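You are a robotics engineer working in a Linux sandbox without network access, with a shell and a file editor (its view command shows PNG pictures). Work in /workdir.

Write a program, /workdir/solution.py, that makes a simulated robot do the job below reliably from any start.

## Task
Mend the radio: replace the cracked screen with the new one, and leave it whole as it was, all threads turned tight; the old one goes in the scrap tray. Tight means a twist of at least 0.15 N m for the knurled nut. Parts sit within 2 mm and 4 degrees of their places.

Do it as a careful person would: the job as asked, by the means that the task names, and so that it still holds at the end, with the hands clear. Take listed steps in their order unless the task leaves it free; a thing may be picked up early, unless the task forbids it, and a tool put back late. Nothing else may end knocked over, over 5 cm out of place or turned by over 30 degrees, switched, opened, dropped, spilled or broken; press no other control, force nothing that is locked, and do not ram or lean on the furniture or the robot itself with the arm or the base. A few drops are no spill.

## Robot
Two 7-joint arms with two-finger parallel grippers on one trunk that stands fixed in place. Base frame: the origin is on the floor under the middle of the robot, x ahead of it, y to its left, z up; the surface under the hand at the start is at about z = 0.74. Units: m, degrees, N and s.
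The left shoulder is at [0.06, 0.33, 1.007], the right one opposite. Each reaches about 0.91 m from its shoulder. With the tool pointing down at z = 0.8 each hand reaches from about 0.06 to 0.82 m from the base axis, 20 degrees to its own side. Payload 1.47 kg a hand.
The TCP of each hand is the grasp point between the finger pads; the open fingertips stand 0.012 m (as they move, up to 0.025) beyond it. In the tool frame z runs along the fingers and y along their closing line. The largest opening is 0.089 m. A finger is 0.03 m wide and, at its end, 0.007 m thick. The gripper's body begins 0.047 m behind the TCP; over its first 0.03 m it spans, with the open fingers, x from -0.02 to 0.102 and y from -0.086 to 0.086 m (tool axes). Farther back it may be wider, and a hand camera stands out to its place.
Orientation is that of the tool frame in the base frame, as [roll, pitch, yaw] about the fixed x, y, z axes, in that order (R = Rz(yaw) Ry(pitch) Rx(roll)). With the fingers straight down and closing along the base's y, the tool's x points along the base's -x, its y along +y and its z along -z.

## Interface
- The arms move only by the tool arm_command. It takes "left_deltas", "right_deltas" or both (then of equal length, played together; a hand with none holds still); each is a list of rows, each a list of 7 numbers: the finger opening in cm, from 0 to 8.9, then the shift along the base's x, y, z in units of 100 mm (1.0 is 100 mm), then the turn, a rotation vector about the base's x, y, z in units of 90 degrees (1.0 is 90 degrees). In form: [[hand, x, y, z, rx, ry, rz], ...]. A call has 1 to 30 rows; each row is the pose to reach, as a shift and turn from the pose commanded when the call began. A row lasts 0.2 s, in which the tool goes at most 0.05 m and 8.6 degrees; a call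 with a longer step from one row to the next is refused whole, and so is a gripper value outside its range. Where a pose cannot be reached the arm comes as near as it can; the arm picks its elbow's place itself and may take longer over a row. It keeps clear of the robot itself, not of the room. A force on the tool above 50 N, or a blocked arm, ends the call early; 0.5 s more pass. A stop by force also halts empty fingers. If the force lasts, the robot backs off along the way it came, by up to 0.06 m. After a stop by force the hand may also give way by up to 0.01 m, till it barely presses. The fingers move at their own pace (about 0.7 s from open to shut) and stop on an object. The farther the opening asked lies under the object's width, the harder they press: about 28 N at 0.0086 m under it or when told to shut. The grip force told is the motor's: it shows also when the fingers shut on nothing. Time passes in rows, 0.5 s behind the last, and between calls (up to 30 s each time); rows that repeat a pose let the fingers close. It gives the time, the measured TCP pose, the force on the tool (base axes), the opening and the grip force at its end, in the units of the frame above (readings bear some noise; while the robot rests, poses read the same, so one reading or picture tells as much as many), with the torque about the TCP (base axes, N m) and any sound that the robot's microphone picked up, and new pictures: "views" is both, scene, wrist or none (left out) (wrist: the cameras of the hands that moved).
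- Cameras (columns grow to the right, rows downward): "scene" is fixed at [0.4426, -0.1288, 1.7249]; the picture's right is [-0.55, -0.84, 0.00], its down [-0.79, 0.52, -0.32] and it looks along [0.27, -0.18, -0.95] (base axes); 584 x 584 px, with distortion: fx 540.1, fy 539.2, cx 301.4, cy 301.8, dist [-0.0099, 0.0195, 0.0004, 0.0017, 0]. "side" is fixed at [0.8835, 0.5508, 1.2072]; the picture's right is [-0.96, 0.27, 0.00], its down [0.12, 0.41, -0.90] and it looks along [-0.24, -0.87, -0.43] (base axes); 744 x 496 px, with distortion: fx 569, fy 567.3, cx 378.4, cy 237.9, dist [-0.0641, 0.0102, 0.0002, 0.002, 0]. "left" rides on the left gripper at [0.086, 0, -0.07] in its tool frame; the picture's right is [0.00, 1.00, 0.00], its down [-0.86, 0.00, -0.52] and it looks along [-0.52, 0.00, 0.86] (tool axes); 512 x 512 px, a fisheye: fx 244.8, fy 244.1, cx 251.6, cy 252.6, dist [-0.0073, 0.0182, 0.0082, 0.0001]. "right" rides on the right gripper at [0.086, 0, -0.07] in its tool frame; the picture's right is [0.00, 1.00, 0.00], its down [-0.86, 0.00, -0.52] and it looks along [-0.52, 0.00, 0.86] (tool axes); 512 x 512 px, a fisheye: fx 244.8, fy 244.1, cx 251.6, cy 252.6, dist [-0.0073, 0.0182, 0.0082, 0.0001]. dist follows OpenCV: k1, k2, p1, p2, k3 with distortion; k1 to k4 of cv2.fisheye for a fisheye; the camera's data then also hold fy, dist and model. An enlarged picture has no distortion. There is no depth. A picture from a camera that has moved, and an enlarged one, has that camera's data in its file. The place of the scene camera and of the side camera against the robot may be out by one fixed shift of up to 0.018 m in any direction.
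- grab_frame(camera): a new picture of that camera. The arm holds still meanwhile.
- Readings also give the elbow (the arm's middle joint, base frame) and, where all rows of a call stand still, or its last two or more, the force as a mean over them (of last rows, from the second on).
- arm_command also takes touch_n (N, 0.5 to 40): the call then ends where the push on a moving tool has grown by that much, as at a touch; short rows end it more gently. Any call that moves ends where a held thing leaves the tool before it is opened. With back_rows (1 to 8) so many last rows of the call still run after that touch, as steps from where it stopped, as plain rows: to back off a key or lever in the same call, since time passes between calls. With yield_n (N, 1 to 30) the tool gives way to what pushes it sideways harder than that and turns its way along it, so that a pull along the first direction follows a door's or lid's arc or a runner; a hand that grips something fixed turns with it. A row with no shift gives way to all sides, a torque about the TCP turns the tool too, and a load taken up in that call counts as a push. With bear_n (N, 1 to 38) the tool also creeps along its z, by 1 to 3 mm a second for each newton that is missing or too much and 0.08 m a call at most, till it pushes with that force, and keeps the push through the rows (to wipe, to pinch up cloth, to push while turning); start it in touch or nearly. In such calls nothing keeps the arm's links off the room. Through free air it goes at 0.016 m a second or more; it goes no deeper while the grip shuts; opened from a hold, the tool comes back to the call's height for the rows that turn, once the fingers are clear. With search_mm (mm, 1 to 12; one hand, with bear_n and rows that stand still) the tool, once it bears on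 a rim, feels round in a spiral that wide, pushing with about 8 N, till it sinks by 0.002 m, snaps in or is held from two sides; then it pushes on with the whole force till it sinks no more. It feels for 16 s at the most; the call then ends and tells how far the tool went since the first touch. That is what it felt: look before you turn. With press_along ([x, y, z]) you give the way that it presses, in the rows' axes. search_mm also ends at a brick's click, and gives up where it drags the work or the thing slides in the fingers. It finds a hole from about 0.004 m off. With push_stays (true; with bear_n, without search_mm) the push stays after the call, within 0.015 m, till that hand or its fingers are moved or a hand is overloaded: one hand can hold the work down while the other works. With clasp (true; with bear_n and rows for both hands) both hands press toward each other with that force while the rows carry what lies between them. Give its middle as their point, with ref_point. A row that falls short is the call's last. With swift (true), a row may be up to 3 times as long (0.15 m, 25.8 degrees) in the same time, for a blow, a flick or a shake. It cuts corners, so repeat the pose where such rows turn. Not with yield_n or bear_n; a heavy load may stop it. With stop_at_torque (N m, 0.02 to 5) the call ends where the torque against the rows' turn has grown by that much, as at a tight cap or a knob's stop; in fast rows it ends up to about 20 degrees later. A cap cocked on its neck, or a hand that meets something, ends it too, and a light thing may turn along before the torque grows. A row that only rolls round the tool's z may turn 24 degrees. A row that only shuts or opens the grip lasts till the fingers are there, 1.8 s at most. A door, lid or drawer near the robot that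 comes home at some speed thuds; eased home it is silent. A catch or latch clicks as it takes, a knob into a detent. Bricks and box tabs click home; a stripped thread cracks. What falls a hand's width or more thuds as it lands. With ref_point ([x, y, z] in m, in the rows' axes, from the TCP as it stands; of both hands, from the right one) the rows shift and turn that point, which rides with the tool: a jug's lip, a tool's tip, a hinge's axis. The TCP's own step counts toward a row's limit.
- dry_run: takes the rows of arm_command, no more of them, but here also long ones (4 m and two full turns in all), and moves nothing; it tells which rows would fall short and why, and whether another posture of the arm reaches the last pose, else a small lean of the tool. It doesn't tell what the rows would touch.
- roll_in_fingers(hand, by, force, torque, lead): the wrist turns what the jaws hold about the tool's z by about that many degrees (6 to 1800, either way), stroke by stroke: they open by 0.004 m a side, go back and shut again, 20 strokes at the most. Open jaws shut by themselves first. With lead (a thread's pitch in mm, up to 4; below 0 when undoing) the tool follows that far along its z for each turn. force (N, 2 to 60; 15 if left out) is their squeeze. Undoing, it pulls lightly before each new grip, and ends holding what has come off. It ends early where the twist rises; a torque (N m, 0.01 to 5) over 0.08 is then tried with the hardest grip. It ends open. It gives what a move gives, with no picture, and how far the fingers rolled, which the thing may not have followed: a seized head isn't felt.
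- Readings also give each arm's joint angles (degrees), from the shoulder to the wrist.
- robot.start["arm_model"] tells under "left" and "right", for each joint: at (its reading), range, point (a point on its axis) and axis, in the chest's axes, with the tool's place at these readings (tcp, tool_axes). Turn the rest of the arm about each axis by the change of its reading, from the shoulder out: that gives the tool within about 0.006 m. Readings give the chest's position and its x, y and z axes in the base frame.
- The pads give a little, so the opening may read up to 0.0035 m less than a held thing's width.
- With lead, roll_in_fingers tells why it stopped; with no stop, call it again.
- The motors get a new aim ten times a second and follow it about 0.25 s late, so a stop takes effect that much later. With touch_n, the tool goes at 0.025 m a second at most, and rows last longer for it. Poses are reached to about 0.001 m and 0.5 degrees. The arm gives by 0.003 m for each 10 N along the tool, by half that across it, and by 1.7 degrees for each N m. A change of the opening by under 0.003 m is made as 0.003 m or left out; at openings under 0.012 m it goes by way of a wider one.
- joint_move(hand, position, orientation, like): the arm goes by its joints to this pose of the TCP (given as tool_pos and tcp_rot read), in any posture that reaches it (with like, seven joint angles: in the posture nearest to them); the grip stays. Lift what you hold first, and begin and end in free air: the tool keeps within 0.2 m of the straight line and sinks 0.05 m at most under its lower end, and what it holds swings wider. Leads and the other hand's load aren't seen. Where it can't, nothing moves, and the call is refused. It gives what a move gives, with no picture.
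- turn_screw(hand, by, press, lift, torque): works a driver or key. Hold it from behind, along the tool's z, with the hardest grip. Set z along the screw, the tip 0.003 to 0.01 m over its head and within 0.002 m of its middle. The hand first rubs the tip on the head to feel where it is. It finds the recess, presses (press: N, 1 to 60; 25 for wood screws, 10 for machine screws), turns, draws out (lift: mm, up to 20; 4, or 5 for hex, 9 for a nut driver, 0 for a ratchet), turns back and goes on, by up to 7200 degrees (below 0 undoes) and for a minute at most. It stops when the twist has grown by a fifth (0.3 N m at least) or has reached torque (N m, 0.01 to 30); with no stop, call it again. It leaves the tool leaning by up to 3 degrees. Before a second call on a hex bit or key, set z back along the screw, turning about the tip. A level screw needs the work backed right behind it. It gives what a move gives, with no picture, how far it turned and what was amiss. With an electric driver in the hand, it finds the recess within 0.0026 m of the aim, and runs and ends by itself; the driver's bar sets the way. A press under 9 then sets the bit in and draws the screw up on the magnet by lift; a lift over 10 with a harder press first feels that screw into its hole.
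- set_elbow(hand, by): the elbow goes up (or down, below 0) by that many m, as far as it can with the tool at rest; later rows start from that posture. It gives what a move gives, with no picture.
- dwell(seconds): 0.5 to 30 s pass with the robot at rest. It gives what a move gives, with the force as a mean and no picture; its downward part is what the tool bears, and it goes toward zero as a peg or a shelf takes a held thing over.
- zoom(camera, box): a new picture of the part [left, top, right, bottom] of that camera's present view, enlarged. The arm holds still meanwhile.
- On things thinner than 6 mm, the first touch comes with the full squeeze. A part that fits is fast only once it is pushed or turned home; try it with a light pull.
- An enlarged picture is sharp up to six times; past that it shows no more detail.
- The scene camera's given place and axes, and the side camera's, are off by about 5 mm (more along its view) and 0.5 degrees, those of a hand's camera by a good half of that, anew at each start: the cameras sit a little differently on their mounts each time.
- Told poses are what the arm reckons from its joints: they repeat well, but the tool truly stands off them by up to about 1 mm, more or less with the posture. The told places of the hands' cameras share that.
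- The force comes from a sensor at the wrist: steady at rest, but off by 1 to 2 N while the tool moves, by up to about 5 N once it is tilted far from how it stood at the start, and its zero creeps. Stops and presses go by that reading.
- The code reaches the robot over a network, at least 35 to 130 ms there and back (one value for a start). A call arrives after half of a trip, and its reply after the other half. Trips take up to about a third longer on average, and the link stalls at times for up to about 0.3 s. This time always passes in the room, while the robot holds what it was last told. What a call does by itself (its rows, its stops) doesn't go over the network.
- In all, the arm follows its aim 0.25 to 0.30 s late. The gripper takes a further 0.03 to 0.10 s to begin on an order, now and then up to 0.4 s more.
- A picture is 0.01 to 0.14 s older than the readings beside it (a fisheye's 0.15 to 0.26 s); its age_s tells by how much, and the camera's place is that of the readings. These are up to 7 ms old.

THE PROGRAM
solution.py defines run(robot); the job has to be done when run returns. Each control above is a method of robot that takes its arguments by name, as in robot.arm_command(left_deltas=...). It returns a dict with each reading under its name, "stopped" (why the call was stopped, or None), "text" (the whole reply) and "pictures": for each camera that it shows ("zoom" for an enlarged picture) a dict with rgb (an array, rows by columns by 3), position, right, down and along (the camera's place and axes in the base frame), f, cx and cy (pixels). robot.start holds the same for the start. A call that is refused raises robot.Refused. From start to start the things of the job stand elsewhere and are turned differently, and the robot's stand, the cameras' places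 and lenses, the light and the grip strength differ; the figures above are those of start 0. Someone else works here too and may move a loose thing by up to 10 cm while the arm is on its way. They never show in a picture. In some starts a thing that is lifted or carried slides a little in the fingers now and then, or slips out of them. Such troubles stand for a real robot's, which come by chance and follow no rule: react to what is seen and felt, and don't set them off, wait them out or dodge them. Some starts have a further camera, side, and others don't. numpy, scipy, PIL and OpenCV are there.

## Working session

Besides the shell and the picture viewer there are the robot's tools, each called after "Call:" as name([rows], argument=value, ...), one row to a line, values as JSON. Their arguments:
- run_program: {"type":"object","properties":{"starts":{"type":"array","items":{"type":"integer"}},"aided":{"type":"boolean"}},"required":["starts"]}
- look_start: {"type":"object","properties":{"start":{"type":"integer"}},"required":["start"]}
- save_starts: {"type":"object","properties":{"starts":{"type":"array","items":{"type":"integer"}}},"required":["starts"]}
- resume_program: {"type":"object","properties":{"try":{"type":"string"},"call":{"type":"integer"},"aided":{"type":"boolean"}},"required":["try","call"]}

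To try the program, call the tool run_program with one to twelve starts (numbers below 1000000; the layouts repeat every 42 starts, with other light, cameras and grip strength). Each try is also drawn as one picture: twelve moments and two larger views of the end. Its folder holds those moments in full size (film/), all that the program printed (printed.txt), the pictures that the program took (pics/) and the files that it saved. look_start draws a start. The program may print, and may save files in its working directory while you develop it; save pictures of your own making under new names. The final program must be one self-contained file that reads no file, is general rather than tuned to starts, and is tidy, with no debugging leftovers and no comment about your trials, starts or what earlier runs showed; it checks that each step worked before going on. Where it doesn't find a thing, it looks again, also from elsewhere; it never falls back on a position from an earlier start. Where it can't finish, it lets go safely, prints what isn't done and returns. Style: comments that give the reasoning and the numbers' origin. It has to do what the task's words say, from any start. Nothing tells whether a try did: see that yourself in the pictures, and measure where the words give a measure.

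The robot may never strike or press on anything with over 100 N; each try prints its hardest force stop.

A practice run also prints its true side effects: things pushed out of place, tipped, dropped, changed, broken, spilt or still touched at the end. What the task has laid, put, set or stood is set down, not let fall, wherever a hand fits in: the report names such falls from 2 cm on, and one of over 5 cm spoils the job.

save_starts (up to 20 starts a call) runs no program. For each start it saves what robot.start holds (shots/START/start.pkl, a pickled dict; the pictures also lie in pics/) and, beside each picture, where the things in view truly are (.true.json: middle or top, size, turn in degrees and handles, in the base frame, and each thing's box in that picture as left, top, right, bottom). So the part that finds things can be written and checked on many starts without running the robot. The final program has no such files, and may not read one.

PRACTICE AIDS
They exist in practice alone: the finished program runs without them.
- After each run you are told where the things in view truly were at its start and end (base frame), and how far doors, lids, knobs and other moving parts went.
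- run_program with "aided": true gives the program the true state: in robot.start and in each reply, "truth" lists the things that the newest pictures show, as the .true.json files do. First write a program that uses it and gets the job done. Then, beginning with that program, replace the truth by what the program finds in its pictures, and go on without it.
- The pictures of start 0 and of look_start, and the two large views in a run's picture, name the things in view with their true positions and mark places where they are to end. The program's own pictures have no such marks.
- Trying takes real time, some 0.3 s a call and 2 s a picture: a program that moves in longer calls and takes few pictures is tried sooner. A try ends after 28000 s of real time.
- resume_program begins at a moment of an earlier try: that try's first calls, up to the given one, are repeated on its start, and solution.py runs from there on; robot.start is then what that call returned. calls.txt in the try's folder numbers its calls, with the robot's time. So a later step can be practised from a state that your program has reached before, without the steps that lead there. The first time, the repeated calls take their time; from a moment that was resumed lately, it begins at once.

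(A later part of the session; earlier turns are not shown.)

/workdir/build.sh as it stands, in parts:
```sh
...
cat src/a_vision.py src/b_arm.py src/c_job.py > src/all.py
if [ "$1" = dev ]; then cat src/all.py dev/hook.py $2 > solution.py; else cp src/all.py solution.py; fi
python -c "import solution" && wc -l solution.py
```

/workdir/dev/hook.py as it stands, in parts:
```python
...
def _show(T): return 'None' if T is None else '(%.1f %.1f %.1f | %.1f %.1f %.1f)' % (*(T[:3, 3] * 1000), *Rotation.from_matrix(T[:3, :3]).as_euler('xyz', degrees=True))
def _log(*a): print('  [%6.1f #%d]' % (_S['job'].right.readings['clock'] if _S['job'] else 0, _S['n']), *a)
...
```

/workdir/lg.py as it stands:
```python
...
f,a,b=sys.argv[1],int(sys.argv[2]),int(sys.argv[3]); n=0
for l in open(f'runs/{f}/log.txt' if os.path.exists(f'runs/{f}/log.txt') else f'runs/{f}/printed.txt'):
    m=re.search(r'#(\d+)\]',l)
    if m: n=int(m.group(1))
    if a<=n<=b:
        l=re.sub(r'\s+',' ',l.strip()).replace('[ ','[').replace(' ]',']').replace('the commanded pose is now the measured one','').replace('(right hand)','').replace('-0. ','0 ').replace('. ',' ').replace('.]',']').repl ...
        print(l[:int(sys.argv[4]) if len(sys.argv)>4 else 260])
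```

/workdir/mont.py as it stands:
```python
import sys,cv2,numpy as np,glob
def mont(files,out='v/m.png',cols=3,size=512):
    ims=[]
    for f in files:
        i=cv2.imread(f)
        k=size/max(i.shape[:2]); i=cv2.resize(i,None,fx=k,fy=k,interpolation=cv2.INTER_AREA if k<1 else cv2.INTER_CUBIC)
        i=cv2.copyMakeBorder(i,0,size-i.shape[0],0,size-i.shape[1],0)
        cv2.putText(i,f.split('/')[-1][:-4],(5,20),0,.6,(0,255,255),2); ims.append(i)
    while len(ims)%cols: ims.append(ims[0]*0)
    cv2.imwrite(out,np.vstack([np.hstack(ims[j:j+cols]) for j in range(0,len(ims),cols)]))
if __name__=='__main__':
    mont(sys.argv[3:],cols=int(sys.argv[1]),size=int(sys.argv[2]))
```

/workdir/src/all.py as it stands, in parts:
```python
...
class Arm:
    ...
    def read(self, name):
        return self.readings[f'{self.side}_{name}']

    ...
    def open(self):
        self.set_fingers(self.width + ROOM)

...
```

```bash
cd /workdir && python - <<'E'
s=open('dev/hook.py').read()
s=s.replace("def _show(T)","""_F = open('log.txt', 'a', buffering=1)
_print = print
def print(*a):
    _print(*a, file=_F)
    if not str(a[0]).startswith(('  ', 'done')): _print(*a)
def _show(T)""",1)
s=s.replace("_F = open('log.txt', 'a', buffering=1)\n","").replace("    _print(*a, file=_F)\n","    with open('log.txt', 'a') as f: _print(*a, file=f)\n")
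open('dev/hook.py','w').write(s)
s=open('lg.py').read()
s=s.replace("open(f'runs/{f}/printed.txt')","open(f'runs/{f}/log.txt' if os.path.exists(f'runs/{f}/log.txt') else f'runs/{f}/printed.txt')").replace("import sys,re","import sys,re,os")
open('lg.py','w').write(s)
E
for r in runs/022_*; do cp $r/printed.txt $r/log.txt; done; grep -E "askew|fit |recog" runs/022_start0/log.txt | awk -F'#' '{split($2,a,"]"); if (a[1]>225 && a[1]<330) print}' | cut -c1-170
```

```text
  [ 390.6 #228] recog TRAY sight<look (789.4 8.7 739.6 | 0.0 0.0 90.1) d (-0.4 0.1 -0.4 | 0.0 0.0 -0.0) q 0.91 pic 228
  [ 393.9 #230] recog BODY sight<look (615.1 -326.7 739.9 | 0.0 0.0 -62.6) d (-0.4 -0.2 -0.1 | 0.0 0.0 0.1) q 0.91 pic 230
  [ 396.9 #232] fit SCREEN confirm<pick (574.0 -347.6 760.7 | 0.0 0.0 -62.7) d (-0.4 -0.1 -0.2 | 0.0 0.0 -0.1) q 1.00 pic 232
  [ 396.9 #232] fit SCREEN confirm<pick (574.0 -347.6 760.7 | 0.0 0.0 -62.7) d (-0.4 -0.1 -0.2 | 0.0 0.0 -0.1) q 1.00 pic 232
  [ 404.8 #237] askew SCREEN measure_hold<pick (572.4 -346.5 817.2 | -0.8 2.4 -62.6) d (-1.5 -0.7 0.7 | -0.8 2.4 0.0) q 0.88 pic 237
  [ 409.5 #239] askew SCREEN measure_hold<set_down (626.0 39.5 815.1 | 0.8 -2.4 -28.0) d (1.3 0.3 -0.3 | 0.7 -2.4 -0.4) q 0.99 pic 239
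  [ 423.3 #247] recog SCREEN sight<look (625.6 39.7 740.3 | 0.0 0.0 -27.3) d (0.6 0.0 0.3 | 0.0 0.0 -0.1) q 1.00 pic 247
  [ 431.8 #250] fit SCREEN confirm<pick (625.2 40.5 738.2 | 0.0 0.0 -27.2) d (-0.7 0.5 -2.1 | 0.0 0.0 0.1) q 0.99 pic 250
  [ 431.8 #250] fit SCREEN confirm<pick (625.2 40.5 738.1 | 0.0 0.0 -27.2) d (-0.7 0.5 -2.2 | 0.0 0.0 0.1) q 0.99 pic 250
  [ 440.8 #255] askew SCREEN measure_hold<pick (624.6 40.6 816.4 | 0.0 0.0 -27.3) d (0.0 0.1 0.3 | 0.0 0.0 -0.1) q 0.99 pic 255
  [ 443.6 #257] fit TRAY confirm<scrap (788.9 9.8 737.8 | 0.0 0.0 90.2) d (1.1 0.5 -1.7 | 0.0 0.0 0.1) q 0.88 pic 257
  [ 443.6 #257] fit TRAY confirm<scrap (788.9 9.8 737.8 | 0.0 0.0 90.2) d (1.1 0.5 -1.7 | 0.0 0.0 0.1) q 0.88 pic 257
  [ 445.4 #259] askew SCREEN measure_hold<set_down (789.0 9.5 815.4 | 0.2 0.0 -24.0) d (0.0 0.0 0.0 | -0.0 0.0 0.0) q 0.98 pic 259
  [ 466.1 #268] recog SCREEN sight<look (789.8 8.8 744.0 | 0.0 0.0 -23.5) d (1.2 -0.5 4.0 | 0.0 0.0 0.3) q 1.00 pic 268
  [ 466.1 #268] step fit the new screen
  [ 469.3 #270] recog BODY sight<look (615.3 -327.1 739.9 | 0.0 0.0 -62.6) d (0.4 0.0 -0.1 | 0.0 0.0 -0.0) q 0.90 pic 270
  [ 472.0 #272] recog SCREEN sight<look (693.4 -119.9 740.1 | 0.0 0.0 22.8) d (-0.2 0.2 0.1 | 0.0 0.0 -0.1) q 1.00 pic 272
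  [ 473.8 #274] fit SCREEN confirm<pick (693.3 -120.1 739.8 | 0.0 0.0 22.9) d (-0.2 -0.1 -0.3 | 0.0 0.0 0.1) q 1.00 pic 274
  [ 473.8 #274] fit SCREEN confirm<pick (693.3 -120.1 739.8 | 0.0 0.0 22.9) d (-0.2 -0.1 -0.3 | 0.0 0.0 0.1) q 1.00 pic 274
  [ 482.8 #279] askew SCREEN measure_hold<pick (693.1 -120.2 817.1 | 0.1 -0.0 23.7) d (0.4 -0.3 0.5 | 0.0 0.0 0.7) q 1.00 pic 279
  [ 486.5 #281] fit BODY confirm<confirm_radio (615.2 -326.7 739.9 | 0.0 0.0 -62.7) d (-0.3 0.1 -0.1 | 0.0 0.0 -0.1) q 0.90 pic 281
  [ 486.5 #281] fit BODY confirm<confirm_radio (615.2 -326.7 739.9 | 0.0 0.0 -62.7) d (-0.3 0.1 -0.1 | 0.0 0.0 -0.1) q 0.90 pic 281
  [ 488.1 #283] askew SCREEN measure_hold<install (576.3 -353.8 819.3 | -0.1 -0.9 -63.0) d (5.9 -1.1 3.0 | -0.1 -0.9 -0.5) q 0.94 pic 283
  [ 498.2 #289] askew SCREEN measure_hold<set_down (545.1 -140.1 815.9 | -0.1 0.2 -62.6) d (0.1 -0.0 0.1 | -0.0 0.0 -0.1) q 0.89 pic 289
  [ 511.2 #297] recog BODY sight<look (615.1 -326.9 740.0 | 0.0 0.0 -62.6) d (0.1 -0.2 0.0 | 0.0 0.0 0.1) q 0.90 pic 297
  [ 513.8 #299] recog SCREEN sight<look (543.6 -134.3 739.8 | 0.0 0.0 -62.4) d (-5.8 1.4 -0.2 | 0.0 0.0 0.1) q 1.00 pic 299
  [ 517.6 #301] fit SCREEN confirm<pick (543.2 -133.7 739.8 | 0.0 0.0 -62.4) d (-0.7 -0.0 0.0 | 0.0 0.0 -0.0) q 1.00 pic 301
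  [ 517.6 #301] fit SCREEN confirm<pick (543.2 -133.7 739.8 | 0.0 0.0 -62.4) d (-0.7 -0.0 0.0 | 0.0 0.0 -0.0) q 1.00 pic 301
  [ 526.7 #306] askew SCREEN measure_hold<pick (542.8 -133.7 815.6 | -0.0 0.1 -62.3) d (-0.4 0.5 0.2 | -0.0 0.0 -0.0) q 0.89 pic 306
  [ 529.9 #308] fit BODY confirm<confirm_radio (615.3 -326.8 739.8 | 0.0 0.0 -62.7) d (0.0 0.2 -0.2 | 0.0 0.0 -0.1) q 0.90 pic 308
  [ 529.9 #308] fit BODY confirm<confirm_radio (615.3 -326.8 739.8 | 0.0 0.0 -62.7) d (0.0 0.2 -0.2 | 0.0 0.0 -0.1) q 0.90 pic 308
  [ 531.6 #310] askew SCREEN measure_hold<install (576.3 -353.9 818.6 | 0.1 -0.9 -62.8) d (6.0 -1.0 2.8 | 0.1 -1.0 -0.0) q 0.93 pic 310
  [ 541.6 #316] askew SCREEN measure_hold<set_down (544.5 -139.5 816.1 | -0.1 0.1 -62.8) d (0.0 -0.0 0.1 | 0.0 0.0 -0.1) q 0.87 pic 316
  [ 554.9 #324] recog BODY sight<look (615.4 -326.8 740.1 | 0.0 0.0 -62.7) d (0.0 0.0 0.1 | 0.0 0.0 0.1) q 0.89 pic 324
  [ 557.5 #326] recog SCREEN sight<look (543.2 -134.2 739.9 | 0.0 0.0 -62.6) d (-5.9 1.0 -0.1 | 0.0 0.0 0.2) q 1.00 pic 326
  [ 561.2 #328] fit SCREEN confirm<pick (542.7 -133.4 739.7 | 0.0 0.0 -62.6) d (-1.0 -0.1 -0.2 | 0.0 0.0 -0.0) q 1.00 pic 328
  [ 561.2 #328] fit SCREEN confirm<pick (542.7 -133.4 739.7 | 0.0 0.0 -62.6) d (-1.0 -0.1 -0.2 | 0.0 0.0 -0.0) q 1.00 pic 328
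```

```bash
cd /workdir && python mont.py 3 400 runs/022_start0/f0{237,239,279,283,289,306}.jpg
```

```text
(no output)
```

View /workdir/v/m.png

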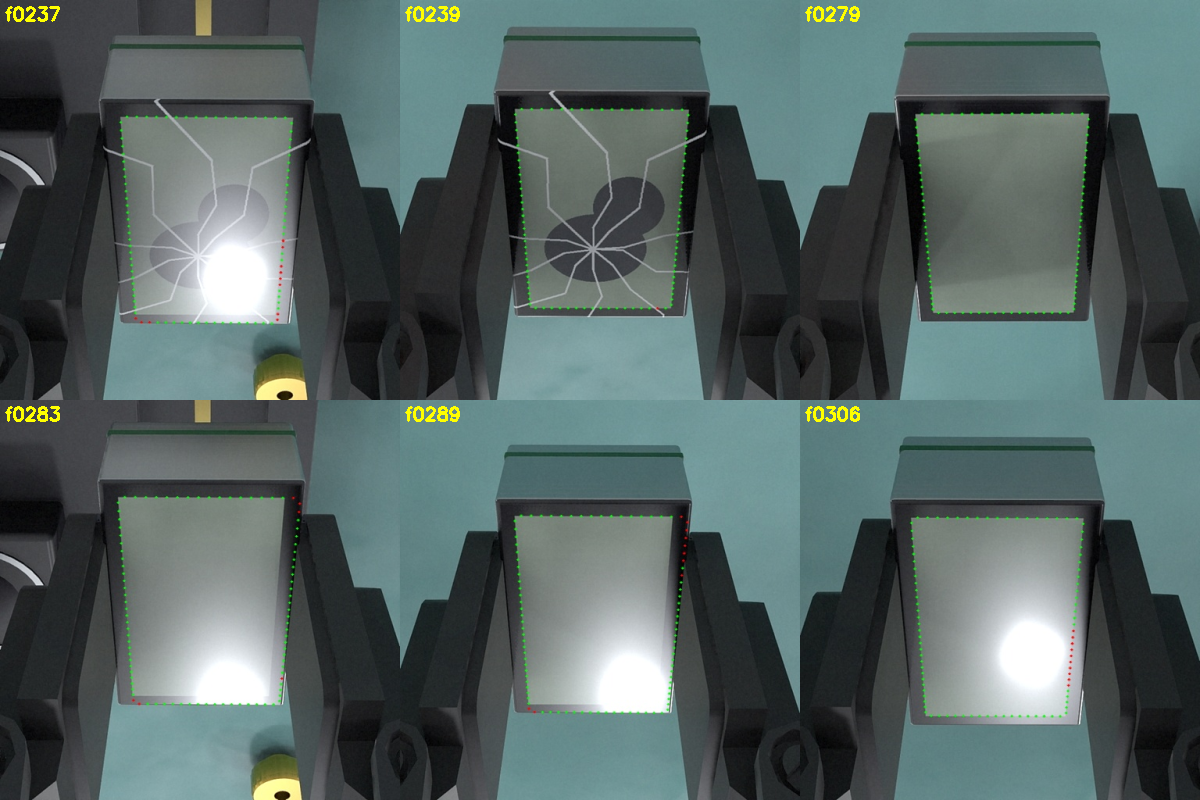

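```bash
cd /workdir && python lg.py 022_start0 140 192 200 | grep -v "recog" | sed -e 's/ g [0-9.]* j .*|/ |/' | cut -c1-190 | awk 'NR>3' | head -70
```

```text
[261.2 #143] r roll 7 [0 0 0 0 0 0 -150] -> [601 -406.4 844.5] [-179.8 -0.1 -11.4] F [0.4 0.5 -0.1] Mz 0.0 w 0.0241 |
[261.2 #143] spot right nut (570.0 -520.0 740.0 | 0.0 0.0 0.0)
[263.5 #144] r move 8 [0 -30.64 -113.67 0 0 0 -0.08] -> [570 -520.7 844] [-179.8 -0.1 -11.2] F [0.4 0.5 -0.1] Mz -0.01 w 0.0241 |
[263.5 #145] askew NUT measure_hold<set_down (569.8 -520.7 815.6 | 0.2 -0.1 -11.2) d (-0.2 -0.1 -0.4 | -0.0 0.0 0.0) q 1.00 pic 145
[265.2 #146] r move 4 [0 0.24 0.26 0.39 -0.05 0.04 -0.06] -> [570.1 -520.7 843.9] [-179.8 -0.1 -11.2] F [0.5 0.5 0.0] Mz 0.01 w 0.0241 |
[267.2 #147] r move 13 [0 0.04 0.23 -63.85 -0.05 0.04 -0.06] {touch_n: 4} -> [570.5 -519.7 804.3] [-179.7 0.1 -11.7] F [0.4 0.2 -0.2] Mz 0.01 w 0.0 | stopped in row 9 : the held
unscrew the right nut: the right nut slipped out of the fingers
[268.5 #148] r set_fingers 1 [4.13 0 0 0 0 0 0] -> [570.5 -519.7 804.6] [-179.8 0.0 -11.7] F [0.5 0.3 0.1] Mz 0.0 w 0.0414 |
[269.8 #149] r move 3 [4.13 0 0 39.7 0 0 0] -> [569.9 -519.5 843.6] [-179.8 0.0 -11.7] F [0.7 0.1 -0.2] Mz 0.0 w 0.0414 |
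[271.4 #150] r move 5 [4.13 -37.76 14.04 30 -0.32 -0.01 -8.68] -> [532.8 -505.4 874.1] [179.8 -0.1 -20.4] F [0.5 0.4 0.2] Mz 0.0 w 0.0414 |
[271.4 #151] askew NUT sight<look (533.1 -513.0 731.7 | 0.3 -9.1 -11.7) d (-2.1 0.3 -6.5 | 0.3 -9.1 -0.0) q 0.92 pic 151
[271.4 #151] askew NUT sight<look (535.4 -513.8 736.0 | -0.1 -11.2 -11.7) d (-7.9 0.4 -18.6 | -0.1 -11.2 0.0) q 0.92 pic 151
[271.4 #151] askew NUT sight<look (538.1 -514.7 741.5 | -1.4 -13.7 -11.5) d (-12.4 0.6 -28.3 | -1.4 -13.7 0.2) q 0.84 pic 151
[273.5 #152] r move 5 [4.13 -36.93 7.01 -30.03 0.07 0.01 -0.76] -> [495.3 -498 844.1] [179.8 -0.1 -20.9] F [0.7 0.4 -0.1] Mz 0.0 w 0.0414 |
[273.5 #153] askew NUT sight<look (534.8 -513.3 734.3 | -0.4 -7.6 -11.7) d (-0.4 0.2 -4.3 | -0.4 -7.6 0.0) q 0.98 pic 153
[273.5 #153] askew NUT sight<look (535.8 -513.5 736.7 | -0.1 -9.3 -11.7) d (-4.6 0.6 -16.9 | -0.1 -9.3 0.0) q 0.98 pic 153
[273.5 #153] askew NUT sight<look (537.6 -514.4 741.3 | -1.4 -12.6 -11.6) d (-8.2 0.9 -28.3 | -1.4 -12.6 0.2) q 1.00 pic 153
[275.4 #154] r move 4 [4.13 4.66 -1.55 1.23 0.07 0.01 -0.03] -> [500 -500.1 845.1] [179.8 -0.1 -20.9] F [0.4 0.3 0.0] Mz 0.0 w 0.0414 |
[275.4 #155] askew NUT sight<look (534.6 -513.3 733.8 | -0.5 -7.7 -11.5) d (-0.8 0.3 -5.0 | -0.5 -7.7 0.0) q 0.95 pic 155
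[275.4 #155] askew NUT sight<look (535.4 -513.5 735.7 | -0.2 -9.1 -11.6) d (-5.9 0.9 -18.6 | -0.2 -9.1 0.0) q 0.97 pic 155
[275.4 #155] askew NUT sight<look (537.6 -514.4 740.9 | -1.2 -12.8 -11.4) d (-9.4 1.3 -29.2 | -1.2 -12.8 0.1) q 0.97 pic 155
[278.0 #156] r move 6 [4.13 30.85 -12.56 -1.21 -2.65 -8.71 9.46] -> [531.3 -512.5 844] [179.9 -8.9 -11.7] F [0.8 0.6 0.7] Mz -0.02 w 0.0414 |
[278.0 #157] askew NUT confirm<pick (533.3 -513.6 731.6 | -0.2 -9.1 -11.6) d (-2.7 -0.5 -3.7 | 0.0 0.0 0.0) q 0.91 pic 157
[279.6 #158] r move 4 [4.13 -2.17 -0.09 0 -0.03 -0.06 0.04] -> [528.9 -512.6 844.2] [179.9 -8.9 -11.7] F [0.7 0.7 0.8] Mz -0.02 w 0.0414 |
[283.7 #159] r move 17 [4.13 0.03 -0.01 -84.84 -0.03 -0.06 0.04] {touch_n: 5} -> [528.9 -512.9 766.7] [179.8 -9.2 -11.6] F [-0.1 -0.3 2.5] Mz 0.03 w 0.0414 | stopped in row 17 : 
[284.8 #160] r move 2 [4.13 0 0 -7.48 -0.03 -0.06 0.04] {touch_n: 5} -> [528.6 -512.7 766.6] [179.8 -9.1 -11.6] F [0.0 0.3 1.6] Mz 0.01 w 0.0414 | stopped in row 2 : TOUCH
unscrew the right nut: something is in the way of the fingers at the right nut
[286.7 #161] r move 6 [4.13 0 0 77.4 0 0 0] -> [529.3 -513 843.8] [179.7 -9.2 -11.6] F [0.7 0.6 0.8] Mz -0.01 w 0.0414 |
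[288.5 #162] r move 6 [4.13 -32.96 13.5 30 2.7 8.66 -9.57] -> [496.1 -499.5 874.1] [-179.8 -0.2 -20.9] F [0.7 0.4 0.0] Mz 0.0 w 0.0414 |
[288.5 #163] askew NUT sight<look (534.7 -513.6 733.6 | -0.3 -6.7 -11.5) d (-0.4 0.2 -4.9 | -0.3 -6.7 0.0) q 1.00 pic 163
[288.5 #163] askew NUT sight<look (535.9 -514.1 736.9 | -0.6 -9.0 -11.5) d (-3.9 0.6 -17.5 | -0.6 -9.0 0.0) q 1.00 pic 163
[288.5 #163] askew NUT sight<look (538.2 -515.3 743.7 | -2.7 -13.0 -11.3) d (-5.8 1.0 -26.1 | -2.7 -13.0 0.3) q 0.97 pic 163
[290.4 #164] r move 4 [4.13 1.34 0.08 -30.03 -0.03 0.08 -0.03] -> [497.3 -499 843.9] [-179.8 -0.2 -21.4] F [0.5 0.2 0.0] Mz 0.0 w 0.0414 |
[290.4 #165] askew NUT sight<look (534.3 -513.4 733.5 | -0.5 -7.2 -11.5) d (-0.8 0.3 -5.1 | -0.5 -7.2 0.0) q 0.93 pic 165
[290.4 #165] askew NUT sight<look (535.6 -513.7 736.2 | -0.2 -9.3 -11.5) d (-5.1 0.8 -17.6 | -0.2 -9.3 0.0) q 0.97 pic 165
[290.4 #165] askew NUT sight<look (537.8 -514.8 741.9 | -1.8 -13.1 -11.3) d (-8.3 1.1 -27.8 | -1.8 -13.1 0.2) q 1.00 pic 165
[293.0 #166] r move 6 [4.13 34.38 -13.6 0.03 -5.4 -11.99 9.63] -> [532.1 -513.1 844.3] [178.2 -13.3 -11.3] F [0.8 0.7 0.8] Mz -0.03 w 0.0414 |
[293.0 #167] askew NUT confirm<pick (534.6 -513.8 733.6 | 2.0 -9.4 -11.3) d (-5.1 0.6 -7.2 | 3.8 3.7 0.1) q 0.93 pic 167
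[294.6 #168] r move 4 [4.13 -1.9 -0.99 -0.09 4.38 2.93 0.74] -> [529.7 -513.6 844.2] [-178.1 -9.2 -11.4] F [0.9 0.5 0.6] Mz -0.01 w 0.0414 |
[298.8 #169] r move 17 [4.13 0.07 -0.07 -82.81 0.02 -0.07 0.03] {touch_n: 5} -> [529.4 -513.7 767.4] [-178.2 -9.2 -11.4] F [0.4 0.8 1.6] Mz -0.03 w 0.0414 | stopped in row 17 : T
[299.9 #170] r move 2 [4.13 0.01 0 -6.15 0.02 -0.07 0.03] {touch_n: 5} -> [529.3 -513.6 767.4] [-178.2 -9.3 -11.3] F [0.3 0.8 2.2] Mz -0.03 w 0.0414 | stopped in row 2 : TOUCH
unscrew the right nut: something is in the way of the fingers at the right nut
[301.8 #171] r move 6 [4.13 0 0 76.6 0 0 0] -> [529.6 -513.6 844] [-178.1 -9.4 -11.2] F [0.6 0.5 0.3] Mz -0.02 w 0.0414 |
[303.7 #172] r move 6 [4.13 -32.62 14.5 30 0.72 9.53 -9.95] -> [497 -499.4 873.6] [-179.8 -0.4 -21.2] F [1.0 0.4 -0.2] Mz -0.01 w 0.0414 |
[303.7 #173] askew NUT sight<look (534.6 -513.4 733.2 | -0.5 -6.7 -11.3) d (-0.5 0.2 -5.3 | -0.5 -6.7 0.0) q 1.00 pic 173
[303.7 #173] askew NUT sight<look (536.0 -513.9 737.0 | -0.8 -9.4 -11.3) d (-3.9 0.6 -17.5 | -0.8 -9.4 0.1) q 1.00 pic 173
[303.7 #173] askew NUT sight<look (538.1 -514.9 743.0 | -2.2 -13.0 -11.1) d (-6.3 1.0 -26.8 | -2.2 -13.0 0.2) q 0.97 pic 173
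[305.6 #174] r move 4 [4.13 0.03 0.38 -29.88 -0.01 0.13 0.05] -> [496.8 -498.9 843.8] [179.8 -0.1 -21.2] F [0.8 0.5 -0.2] Mz 0.01 w 0.0414 |
[305.6 #175] askew NUT sight<look (534.5 -513.6 733.8 | -0.5 -7.3 -11.3) d (-0.7 0.2 -4.8 | -0.5 -7.3 0.0) q 0.97 pic 175
[305.6 #175] askew NUT sight<look (535.1 -513.8 735.3 | -0.3 -8.4 -11.3) d (-5.6 0.7 -18.7 | -0.3 -8.4 0.0) q 0.98 pic 175
[305.6 #175] askew NUT sight<look (537.6 -514.9 741.4 | -1.9 -12.7 -11.1) d (-8.5 1.1 -28.2 | -1.9 -12.7 0.2) q 1.00 pic 175
[308.0 #176] r move 6 [4.13 34.63 -13.86 0.06 -5.31 -11.67 9.81] -> [532 -513.3 844.5] [178.1 -12.5 -11.1] F [0.9 0.7 0.7] Mz -0.03 w 0.0414 |
[308.0 #177] askew NUT confirm<pick (537.1 -515.0 739.7 | -1.9 -12.7 -11.1) d (-0.9 -0.1 -1.6 | 0.0 0.0 -0.0) q 0.88 pic 177
[309.6 #178] r move 4 [4.13 -0.6 0.07 -0.15 -0.02 -0.06 0] -> [531 -512.6 843.9] [178.1 -12.5 -11.1] F [0.9 0.8 0.7] Mz -0.03 w 0.0414 |
[313.8 #179] r move 16 [4.13 0.07 -0.08 -76.94 -0.02 -0.06 0] {touch_n: 5} -> [531.2 -512.8 768.3] [178.0 -12.8 -11.1] F [0.9 0.7 1.2] Mz -0.03 w 0.0414 | stopped in row 16 : TOU
[314.7 #180] r move 1 [4.13 0 0 -1.27 -0.02 -0.06 0] {touch_n: 5} -> [531.2 -512.8 768.2] [178.0 -12.8 -11.1] F [0.4 0.7 3.3] Mz -0.02 w 0.0414 |
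[315.7 #181] r set_fingers 1 [0 0 0 0 0 0 0] -> [531.8 -511.8 768.9] [178.2 -12.8 -11.0] F [-0.2 2.9 5.7] Mz -0.03 w 0.0241 |
[318.4 #182] r move 10 [0 0 0 78.14 0 0 0] -> [531.5 -513.2 844.8] [178.1 -12.8 -11.0] F [0.9 0.6 0.7] Mz -0.03 w 0.0241 |
[318.4 #183] askew NUT measure_hold<pick (530.4 -514.1 806.1 | 0.5 -8.7 -11.1) d (-8.6 1.4 -7.8 | 2.5 4.0 0.1) q 0.83 pic 183
[319.5 #184] r move 1 [0 0 0 9.51 0 0 0] -> [531 -513.1 854] [178.1 -12.8 -11.0] F [0.9 0.8 0.6] Mz -0.03 w 0.0241 |
[321.1 #185] r move 5 [0 45.66 -7.06 -0.59 1.19 8.5 0.06] -> [577.3 -519.9 853.5] [177.5 -4.2 -11.0] F [0.7 0.6 -0.1] Mz 0.0 w 0.0241 |
[321.1 #186] askew NUT measure_hold<set_down (570.6 -520.0 815.5 | -0.1 -0.1 -11.2) d (0.1 0.0 0.1 | 0.0 0.0 -0.0) q 0.83 pic 186
[322.8 #187] r move 4 [0 -0.24 -0.03 0.05 0.04 0.01 0.01] -> [577.3 -519.9 853.5] [177.5 -4.2 -11.0] F [0.6 0.6 -0.1] Mz -0.01 w 0.0241 |
[326.1 #188] r move 13 [0 -0.16 -0.02 -63.86 0.04 0.01 0.01] {touch_n: 4} -> [576.1 -519.3 789.6] [177.4 -4.2 -11.0] F [0.6 0.6 0.2] Mz -0.01 w 0.0241 |
[329.2 #189] r move 11 [0 0 0 -20 0 0 0] {touch_n: 2.5} -> [576.3 -519.9 770.9] [177.4 -4.2 -11.0] F [0.8 0.5 0.4] Mz 0.0 w 0.0241 | stopped in row 11 : TOUCH
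[330.5 #190] r move 1 [0 0 0 -0.93 0 0 0] {touch_n: 2.5} -> [576.3 -519.8 770.9] [177.4 -4.2 -11.0] F [0.8 0.6 0.6] Mz 0.0 w 0.0241 | stopped in row 1 : TOUCH
[331.6 #191] r set_fingers 1 [4.13 0 0 0 0 0 0] -> [576.2 -519.9 771] [177.9 -4.4 -11.0] F [0.6 0.6 0.2] Mz 0.0 w 0.0411 |
[333.1 #192] r move 4 [4.13 0 0 73.1 0 0 0] -> [575.7 -520.2 843.4] [177.9 -4.4 -11.0] F [0.5 0.5 0.1] Mz -0.01 w 0.0411 |
done: unscrew the right nut
[333.1 #192] step take out the face plate
```

```bash
cd /workdir && python mont.py 4 350 runs/022_start0/f0{151,153,157,177,183,186}.jpg runs/022_start37/f0$(grep -B3 "does not sit" runs/022_start37/log.txt | grep -o "pic [0-9]*" | tail -1 | cut -c5-).jpg runs/022_start11/f0$(grep -B3 "does not sit" runs/022_start11/log.txt | grep -o "pic [0-9]*" | tail -1 | cut -c5-).jpg; for s in 37 11; do grep -B12 -A12 "does not sit" runs/022_start$s/log.txt | sed -e 's/  */ /g' -e 's/ g [0-9.]* j .*|/ |/' | cut -c1-180; done
```

```text
 [ 540.6 #323] fit PLATE confirm<confirm_radio (532.6 -235.0 766.5 | 0.0 0.0 -92.2) d (-0.4 -0.1 0.2 | 0.0 0.0 0.0) q 1.00 pic 323
 [ 540.6 #323] fit PLATE confirm<confirm_radio (532.6 -235.0 766.5 | 0.0 0.0 -92.2) d (-0.4 -0.1 0.2 | 0.0 0.0 0.0) q 1.00 pic 323
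 [ 542.2 #324] r move 4 [ 0. 0.02 0.3 -0.24 -0. 0. 0. ] -> [ 485.4 -168.7 844.8] [179.8, 0.0, 27.9] F [-0.3, 0.5, -0.6] Mz 0.0 w 0.0247 | 
 [ 542.2 #325] askew NUT measure_hold<install (485.1 -169.2 817.6 | 0.0 0.0 -2.2) d (0.1 0.1 0.2 | 0.0 0.0 -0.0) q 1.00 pic 325
 [ 543.8 #326] r move 4 [ 0. -0.07 -0.02 -0.24 0. -0. -0.01] -> [ 485.2 -168.7 843.5] [179.8, 0.0, 27.9] F [-0.1, 0.5, -0.3] Mz 0.0 w 0.0247 | 
 [ 545.2 #327] r move 4 [ 0. 0.09 0.01 -19.29 -0. -0. -0.01] {'touch_n': 4} -> [ 485.5 -168.7 824.6] [179.8, 0.0, 27.9] F [-0.3, 0.2, 0.2] Mz 0.01 w 0.0247 | 
 [ 546.8 #328] r move 9 [ 0. 0. 0. -17. 0. 0. 0.] {'touch_n': 3} -> [ 485.5 -168.7 819.2] [179.8, 0.0, 27.9] F [-0.6, 0.6, 0.4] Mz 0.01 w 0.0247 | stopped in row 5 (right hand): TO
 [ 548.0 #329] r move 6 [ 0. 0. 0. -11.64 0. 0. 0. ] {'touch_n': 3} -> [ 485.4 -168.7 819.1] [179.8, 0.0, 27.9] F [-0.8, 0.3, 0.4] Mz 0.0 w 0.0247 | stopped in row 3 (right hand): 
 [ 555.1 #330] r insert 5 [0. 0. 0. 0. 0. 0. 0.] {'bear_n': 5, 'search_mm': 3, 'press_along': [0, 0, -1]} -> [ 483.1 -170.8 814.1] [-179.8, -0.2, 28.0] F [-0.4, 0.4, -0.1] Mz -0.01
 [ 556.1 #331] r set_fingers 1 [4.13 0. 0. 0. 0. 0. 0. ] -> [ 483.1 -170.8 814.1] [-179.8, -0.2, 28.0] F [-0.3, 0.1, -0.2] Mz 0.0 w 0.0415 | 
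 [ 557.1 #332] r move 2 [ 4.13 0. 0. 29.9 0. 0. 0. ] -> [ 482.7 -170.2 843.5] [-179.7, -0.2, 28.0] F [-0.3, 0.2, -0.5] Mz 0.01 w 0.0415 | 
 [ 557.1 #333] askew NUT confirm<install (482.4 -170.9 787.1 | 0.0 0.0 -2.2) d (-2.7 -1.9 -1.3 | 0.0 0.0 -0.0) q 1.00 pic 333
screw the left nut on tight: the left nut does not sit in its seat
 [ 558.9 #334] r move 5 [ 4.13 -35.36 -12.5 30. -0.26 0.1 -7.28] -> [ 447.6 -182.8 873.3] [-180.0, -0.3, 20.7] F [-0.7, 0.1, -0.3] Mz -0.01 w 0.0415 | 
 [ 558.9 #335] recog NUT sight<look (464.6 -176.9 740.2 | 0.0 0.0 -2.2) d (-20.2 -8.5 0.2 | 0.0 0.0 -0.0) q 0.28 pic 335
 [ 558.9 #335] recog NUT sight<look (470.5 -175.0 755.1 | 0.0 0.0 -2.2) d (-14.4 -6.5 0.1 | 0.0 0.0 -0.0) q 0.33 pic 335
 [ 558.9 #335] recog NUT sight<look (480.6 -171.4 780.8 | 0.0 0.0 -2.2) d (-4.5 -2.5 10.8 | 0.0 0.0 -0.0) q 0.84 pic 335
 [ 558.9 #335] recog NUT sight<look (483.0 -170.6 787.1 | 0.0 0.0 -2.2) d (-2.1 -1.5 2.1 | 0.0 0.0 -0.0) q 0.97 pic 335
 [ 558.9 #335] recog NUT sight<look (484.8 -170.0 791.5 | 0.0 0.0 -2.2) d (-0.3 -0.9 -8.5 | 0.0 0.0 -0.0) q 0.94 pic 335
 [ 558.9 #335] askew NUT sight<look (483.1 -170.6 787.4 | 0.0 0.0 -2.2) d (0.1 0.0 0.3 | 0.0 0.0 -0.0) q 0.97 pic 335
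 [ 558.9 #335] askew NUT sight<look (483.4 -170.5 788.1 | 0.0 0.0 -2.2) d (-1.4 -0.5 -3.4 | 0.0 0.0 -0.0) q 0.95 pic 335
 [ 558.9 #335] askew NUT sight<look (482.7 -170.7 786.3 | 0.0 0.0 -2.2) d (2.1 0.8 5.5 | 0.0 0.0 -0.0) q 0.97 pic 335
 [ 560.7 #336] r move 4 [ 4.13 -2.02 -1.52 17.58 -0.03 0.08 -0.07] -> [ 445.9 -184.4 891.5] [-180.0, -0.2, 20.7] F [-0.3, 0.3, -0.5] Mz -0.01 w 0.0415 | 
 [ 560.7 #337] recog NUT sight<look (467.2 -175.7 740.2 | 0.0 0.0 -2.2) d (-15.7 -5.8 0.2 | 0.0 0.0 -0.0) q 0.26 pic 337
 [ 560.7 #337] recog NUT sight<look (472.3 -174.3 755.1 | 0.0 0.0 -2.2) d (-10.6 -4.2 0.1 | 0.0 0.0 -0.0) q 0.38 pic 337
 [ 576.5 #341] fit PLATE confirm<confirm_radio (664.8 -192.2 765.7 | 0.0 0.0 -138.1) d (0.3 -0.3 -0.1 | 0.0 0.0 0.0) q 0.96 pic 341
 [ 576.5 #341] fit PLATE confirm<confirm_radio (664.8 -192.2 765.7 | 0.0 0.0 -138.1) d (0.3 -0.3 -0.1 | 0.0 0.0 0.0) q 0.96 pic 341
 [ 578.1 #342] r move 4 [ 0. -0.44 0.21 0. 0.02 0.04 0. ] -> [ 679.4 -112.8 843.9] [179.9, -0.2, 12.0] F [-0.3, -0.1, -0.3] Mz 0.01 w 0.0248 | 
 [ 578.1 #343] askew NUT measure_hold<install (679.7 -112.9 817.6 | -0.1 -0.1 11.9) d (0.1 -0.0 0.1 | 0.0 0.0 0.0) q 1.00 pic 343
 [ 579.6 #344] r move 4 [ 0. -0.29 0.2 0.03 0.02 0.04 -0. ] -> [ 678.6 -111.6 844. ] [179.9, -0.2, 12.0] F [-0.3, 0.0, 0.0] Mz 0.01 w 0.0248 | 
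 [ 581.3 #345] r move 5 [ 0. 0.04 -0.16 -21.09 0.02 0.04 -0. ] {'touch_n': 4} -> [ 678.6 -112.4 822.8] [179.9, -0.2, 12.0] F [-0.3, -0.1, -0.1] Mz 0.01 w 0.0248 | 
 [ 582.9 #346] r move 9 [ 0. 0. 0. -17. -0. 0. -0.] {'touch_n': 3} -> [ 678.7 -112.4 817.9] [179.9, -0.1, 12.0] F [-0.7, -0.2, 0.7] Mz 0.01 w 0.0248 | stopped in row 5 (right hand)
 [ 584.1 #347] r move 6 [ 0. 0. 0. -11.99 -0. 0. -0. ] {'touch_n': 3} -> [ 678.5 -112.4 817.7] [179.9, -0.1, 12.0] F [-0.7, -0.1, 0.4] Mz 0.02 w 0.0248 | stopped in row 3 (right ha
 [ 599.6 #348] r insert 5 [0. 0. 0. 0. 0. 0. 0.] {'bear_n': 5, 'search_mm': 3, 'press_along': [0, 0, -1]} -> [ 669.1 -112.8 812.4] [180.0, -0.4, 13.9] F [-1.6, 2.2, 1.2] Mz 0.03 w 
 [ 600.6 #349] r set_fingers 1 [4.13 0. 0. 0. 0. 0. 0. ] -> [ 669.8 -115.5 811.3] [179.5, -0.3, 13.9] F [-0.2, 0.1, -0.1] Mz 0.01 w 0.0407 | 
 [ 601.6 #350] r move 2 [ 4.13 0. 0. 31.6 0. 0. 0. ] -> [ 670.1 -115.9 842.5] [179.5, -0.3, 13.9] F [-0.4, -0.4, -0.3] Mz 0.01 w 0.0407 | 
 [ 601.6 #351] askew NUT confirm<install (669.2 -113.1 786.0 | 0.0 0.0 11.9) d (-9.8 1.1 -1.5 | 0.0 0.0 0.0) q 1.00 pic 351
screw the left nut on tight: the left nut does not sit in its seat
 [ 603.4 #352] r move 5 [ 4.13 -27.82 -12.68 30. -0.11 0.38 5.48] -> [ 642.5 -128.7 872.4] [179.8, 0.3, 19.2] F [-0.3, -0.2, 0.2] Mz 0.01 w 0.0407 | 
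 [ 604.8 #353] r move 4 [ 4.13 -1.22 3.22 1.6 0.29 -0.22 0.18] -> [ 641. -125.6 874. ] [179.9, -0.1, 19.4] F [-0.3, 0.0, 0.2] Mz 0.0 w 0.0407 | 
 [ 604.8 #354] recog NUT sight<look (648.5 -119.2 740.0 | 0.0 0.0 11.9) d (-31.3 -0.6 0.0 | 0.0 0.0 0.0) q 0.32 pic 354
 [ 604.8 #354] recog NUT sight<look (655.4 -117.1 755.3 | 0.0 0.0 11.9) d (-24.1 0.1 0.3 | 0.0 0.0 0.0) q 0.40 pic 354
 [ 604.8 #354] recog NUT sight<look (663.6 -114.6 773.6 | 0.0 0.0 11.9) d (-15.5 0.8 3.6 | 0.0 0.0 0.0) q 0.67 pic 354
 [ 604.8 #354] recog NUT sight<look (669.3 -113.0 786.0 | 0.0 0.0 11.9) d (-9.7 1.2 1.0 | 0.0 0.0 0.0) q 0.93 pic 354
 [ 604.8 #354] recog NUT sight<look (671.8 -112.3 791.7 | 0.0 0.0 11.9) d (-7.0 1.4 -8.3 | 0.0 0.0 -0.0) q 0.93 pic 354
 [ 604.8 #354] askew NUT sight<look (669.5 -113.0 786.4 | 0.0 0.0 11.9) d (0.2 -0.0 0.4 | 0.0 0.0 -0.0) q 0.95 pic 354
 [ 604.8 #354] askew NUT sight<look (670.2 -112.8 788.1 | 0.0 0.0 11.9) d (-1.7 -0.2 -3.6 | 0.0 0.0 -0.0) q 0.95 pic 354
 [ 604.8 #354] askew NUT sight<look (669.5 -112.9 786.4 | 0.3 -0.2 11.9) d (6.1 0.4 12.8 | 0.3 -0.2 -0.0) q 0.95 pic 354
 [ 606.6 #355] r move 4 [ 4.13 -9.39 -0.82 16.38 0.02 0.04 0.22] -> [ 631.2 -126.4 890.5] [179.9, -0.1, 19.4] F [-0.4, 0.0, -0.1] Mz 0.0 w 0.0407 | 
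 [ 606.6 #356] recog NUT sight<look (653.4 -118.3 740.1 | 0.0 0.0 11.9) d (-16.8 -2.0 0.1 | 0.0 0.0 -0.0) q 0.35 pic 356
```

View /workdir/v/m.png

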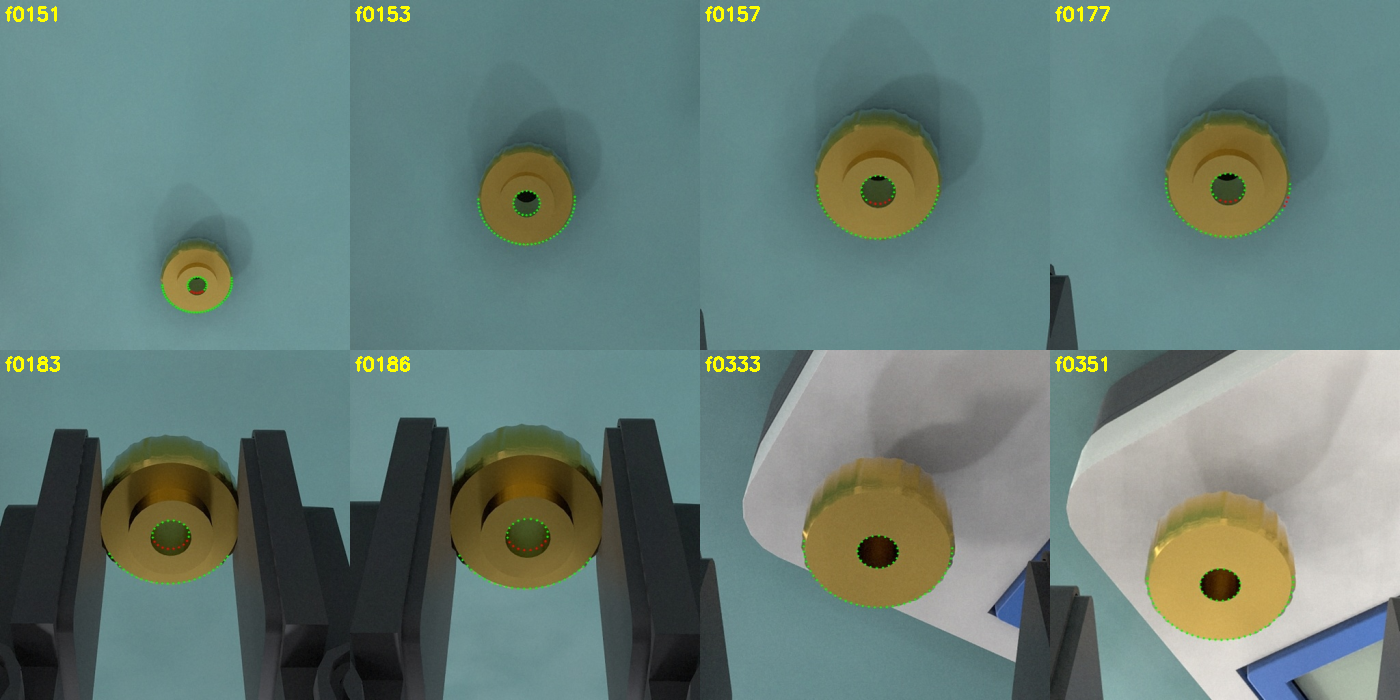

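```bash
cd /workdir && cat > dev/sl.sh <<'E'
#!/bin/bash
# context of each slip: last moves and the first results after it
for r in "$@"; do grep -n "slipped out" $r/log.txt | cut -d: -f1 | while read n; do echo "== $r"; sed -n "$((n-3)),${n}p" $r/log.txt | sed -e 's/  */ /g' -e 's/ F \[.*|/ |/' | cut -c1-170; sed -n "$((n+1)),$((n+60))p" $r/log.txt | grep -E "askew|cand" | sed -e 's/  */ /g' -e 's/ d (.*) q/ q/' | head -${N:-6}; done; done
E
chmod +x dev/sl.sh; dev/sl.sh runs/022_start{11,37}; grep -B6 -A3 "met something" runs/022_start10/log.txt | sed -e 's/  */ /g' -e 's/ g [0-9.]* j .*|/ |/' | cut -c1-200;  grep -B4 -A3 "did not get" runs/022_start11/log.txt | sed -e 's/  */ /g' | cut -c1-260
```

```text
== runs/022_start11
 [ 422.0 #237] r move 15 [ 6.9 -0.01 -0.04 -70.48 -0.02 -0.02 0.04] {'touch_n': 5} -> [767.6 -13.7 773.5] [-179.9, -20.0, 53.5] | 
 [ 423.5 #238] r set_fingers 1 [0. 0. 0. 0. 0. 0. 0.] -> [767.6 -14. 773.4] [-179.9, -20.0, 53.5] | 
 [ 426.1 #239] r move 10 [ 0. 0. 0. 76.39 0. 0. 0. ] -> [767.8 -14. 849.9] [180.0, -20.2, 53.4] | stopped in row 10 (right hand): the held thing left the tool; the comman
fit the new screen: the new screen slipped out of the fingers
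 [ 429.7 #242] askew SCREEN sight<look (763.3 -27.6 739.7 | 0.0 0.0 141.4) q 1.00 pic 242
 [ 429.7 #242] askew SCREEN sight<look (763.3 -27.6 739.7 | 0.0 0.0 141.4) q 1.00 pic 242
 [ 429.7 #242] askew SCREEN sight<look (763.3 -27.5 739.8 | 0.0 0.0 141.4) q 1.00 pic 242
 [ 431.8 #244] askew SCREEN sight<look (763.4 -27.4 739.6 | 0.0 0.0 141.4) q 1.00 pic 244
 [ 431.8 #244] askew SCREEN sight<look (763.4 -27.4 739.6 | 0.0 0.0 141.4) q 1.00 pic 244
 [ 431.8 #244] askew SCREEN sight<look (763.4 -27.4 739.6 | 0.0 0.0 141.4) q 1.00 pic 244
== runs/022_start11
 [ 619.0 #366] r move 5 [ 0. 2.14 3.22 1.32 -9.18 4.41 0.07] -> [619.3 4.7 845.3] [171.4, 12.7, 10.4] | 
 [ 619.8 #367] r move 4 [ 0. 1.78 1.7 0.52 -5.36 2.57 0.11] -> [619.6 4.4 845.6] [171.5, 12.7, 10.4] | 
 [ 621.5 #368] r move 17 [ 0. -119.6 -304.4 124.4 9.59 -11.88 -11.28] -> [583.9 -86.6 882. ] [173.8, 8.9, 7.5] | stopped in row 5 (right hand): the held thing left the to
screw the left nut on tight: the left nut slipped out of the fingers
 [ 624.7 #371] askew NUT sight<look (599.3 -46.0 787.2 | 0.0 0.0 7.7) q 1.00 pic 371
 [ 624.7 #371] askew NUT sight<look (599.6 -46.3 789.5 | 0.0 0.0 7.7) q 1.00 pic 371
 [ 624.7 #371] askew NUT sight<look (598.7 -45.6 784.5 | 0.0 0.0 7.7) q 1.00 pic 371
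 [ 626.8 #373] askew NUT sight<look (599.1 -46.1 787.0 | 0.0 0.0 7.7) q 0.94 pic 373
 [ 626.8 #373] askew NUT sight<look (599.9 -45.7 789.5 | 0.0 0.0 7.7) q 0.94 pic 373
 [ 626.8 #373] askew NUT sight<look (599.4 -46.1 787.2 | -0.2 -1.7 7.7) q 0.93 pic 373
== runs/022_start37
 [ 480.6 #281] r move 12 [ 3.11 0.07 0.11 -59.5 -0. -0.06 0.07] {'touch_n': 5} -> [ 603.7 -479.8 784. ] [179.8, 0.0, -2.0] | 
 [ 481.6 #282] r set_fingers 1 [0. 0. 0. 0. 0. 0. 0.] -> [ 604.1 -479.8 784.4] [179.8, -0.1, -2.0] | 
 [ 484.2 #283] r move 10 [ 0. 0. 0. 75.33 0. 0. 0. ] -> [ 604.2 -479.8 860.3] [179.8, -0.1, -2.0] | stopped in row 10 (right hand): the held thing left the tool; the comm
fit the face plate: the face plate slipped out of the fingers
 [ 487.0 #286] askew PLATE sight<look (601.8 -483.5 740.5 | 0.0 0.0 -93.0) q 1.00 pic 286
 [ 487.0 #286] askew PLATE sight<look (601.8 -483.5 740.5 | 0.0 0.0 -93.0) q 1.00 pic 286
 [ 487.0 #286] askew PLATE sight<look (601.8 -483.5 740.5 | 0.0 0.0 -93.0) q 1.00 pic 286
 [ 489.7 #288] askew PLATE sight<look (601.9 -483.4 740.5 | 0.0 0.0 -93.0) q 1.00 pic 288
 [ 489.7 #288] askew PLATE sight<look (601.9 -483.4 740.5 | 0.0 0.0 -93.0) q 1.00 pic 288
 [ 489.7 #288] askew PLATE sight<look (601.9 -483.4 740.5 | 0.0 0.0 -93.0) q 1.00 pic 288
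 [ 281.7 #162] askew PLATE measure_hold<set_down (530.3 -474.2 816.2 | -0.1 0.1 -89.3) d (-0.1 -0.0 -0.0 | -0.0 0.0 -0.0) q 0.94 pic 162
 [ 283.3 #163] r move 4 [ 0. -0.09 -0.26 -0.05 -0.03 -0.03 0.03] -> [ 534. -475.8 859.7] [-179.8, -0.1, 0.7] F [-0.8, 0.3, -0.9] Mz 0.0 w 0.014 | 
 [ 286.8 #164] r move 13 [ 0. 0.04 0.27 -63.84 -0.03 -0.03 0.01] {'touch_n': 4} -> [ 534.5 -475. 798.7] [179.9, -0.4, 0.7] F [-0.7, 0.2, -0.6] Mz 0.0 w 0.014 | stopped in row 13 (right hand): TOUCH
 [ 287.6 #165] r move 1 [ 0. 0. 0.01 -2.48 -0.03 -0.03 0.01] {'touch_n': 4} -> [ 534.9 -475.5 797.8] [-179.8, -0.5, 0.7] F [-0.4, -0.3, 2.3] Mz -0.04 w 0.014 | 
 [ 288.8 #166] r move 11 [ 0. 0. 0. -20. 0. -0. 0.] {'touch_n': 2.5} -> [ 535. -475.9 795.7] [-179.8, -0.5, 0.6] F [-0.3, 0.3, -0.8] Mz -0.02 w 0.0143 | stopped in row 3 (right hand): TOUCH
 [ 289.9 #167] r move 10 [ 0. 0. 0. -19.48 0. -0. 0. ] {'touch_n': 2.5} -> [ 534.3 -475.2 795.5] [-179.9, -0.6, 0.7] F [-0.8, 0.2, -0.7] Mz -0.02 w 0.0143 | stopped in row 2 (right hand): TOUCH
take out the face plate: the face plate met something on its way down
 [ 289.9 #167] spot face plate (690.0 -635.0 740.0 | 0.0 0.0 0.0)
 [ 291.7 #168] r move 5 [ 0. 0. 0. 64.72 0. 0. 0. ] -> [ 534.3 -475.2 859.9] [-179.8, -0.6, 0.6] F [-0.7, 0.0, -0.8] Mz -0.01 w 0.014 | 
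 [ 294.9 #169] r move 13 [ 0. 160. -160. 0. 0. -0. -0.03] -> [ 694.7 -635.1 859.9] [-179.9, -0.6, 0.7] F [-1.0, 0.1, -0.9] Mz -0.01 w 0.014 | 
 [ 643.8 #385] r move 18 [ 0. -118.6 -305.8 124.2 9.85 -13.23 -37.34] -> [ 499.1 -301.3 970.2] [179.7, 0.1, -0.1] F [-0.2, 0.0, -0.1] Mz 0.02 w 0.0241 g 27.9 j 19 -5 -15 5 | 
 [ 645.0 #386] r go 1 [0 0 0 0 0 0 0] {'hand': 'right', 'position': [0.5, -0.3, 0.97], 'orientation': [180, 0, 0], 'like': [0, 0, 0, 115, 0, 65, 0]} -> [ 500.2 -299.9 970.6] [179.7, 0.1, 0.0] F [-0.5, 0.1, -0.2] Mz 0.01 w 0.0241 g 28.5 j 5 -5 -1 4 | 
 [ 648.7 #387] r move 18 [ 0. 120.28 307.29 -126.06 -13.45 19.64 36.95] -> [607.7 -23.6 856.1] [174.2, 20.2, 32.7] F [-0.2, 0.2, -0.1] Mz 0.02 w 0.0241 g 27.6 j 29 70 9 0 | 
 [ 649.5 #388] r move 5 [ 0. 12.78 30.99 -11.56 -2.23 1.34 3.87] -> [607.7 -23.2 855.5] [174.3, 20.2, 32.7] F [-0.1, 0.2, -0.3] Mz 0.02 w 0.0241 g 28.1 j 30 68 6 -1 | 
screw the left nut on tight: the right arm did not get where it was sent
 [ 649.5 #388] spot left nut (565.0 -20.0 740.0 | 0.0 0.0 0.0)
 [ 651.2 #389] r move 5 [ 0. -36.72 10.2 -10.96 -2.26 1.37 -0.03] -> [570.6 -13.4 844.4] [172.8, 22.5, 32.3] F [0.3, 0.5, -0.4] Mz 0.02 w 0.0241 g 27.9 j 33 57 3 2 | 
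 [ 651.2 #390] askew NUT measure_hold<set_down (562.3 -24.0 811.4 | -8.2 3.3 3.1) d (-2.7 -3.3 -4.5 | -8.1 3.5 -0.2) q 0.71 pic 390
```

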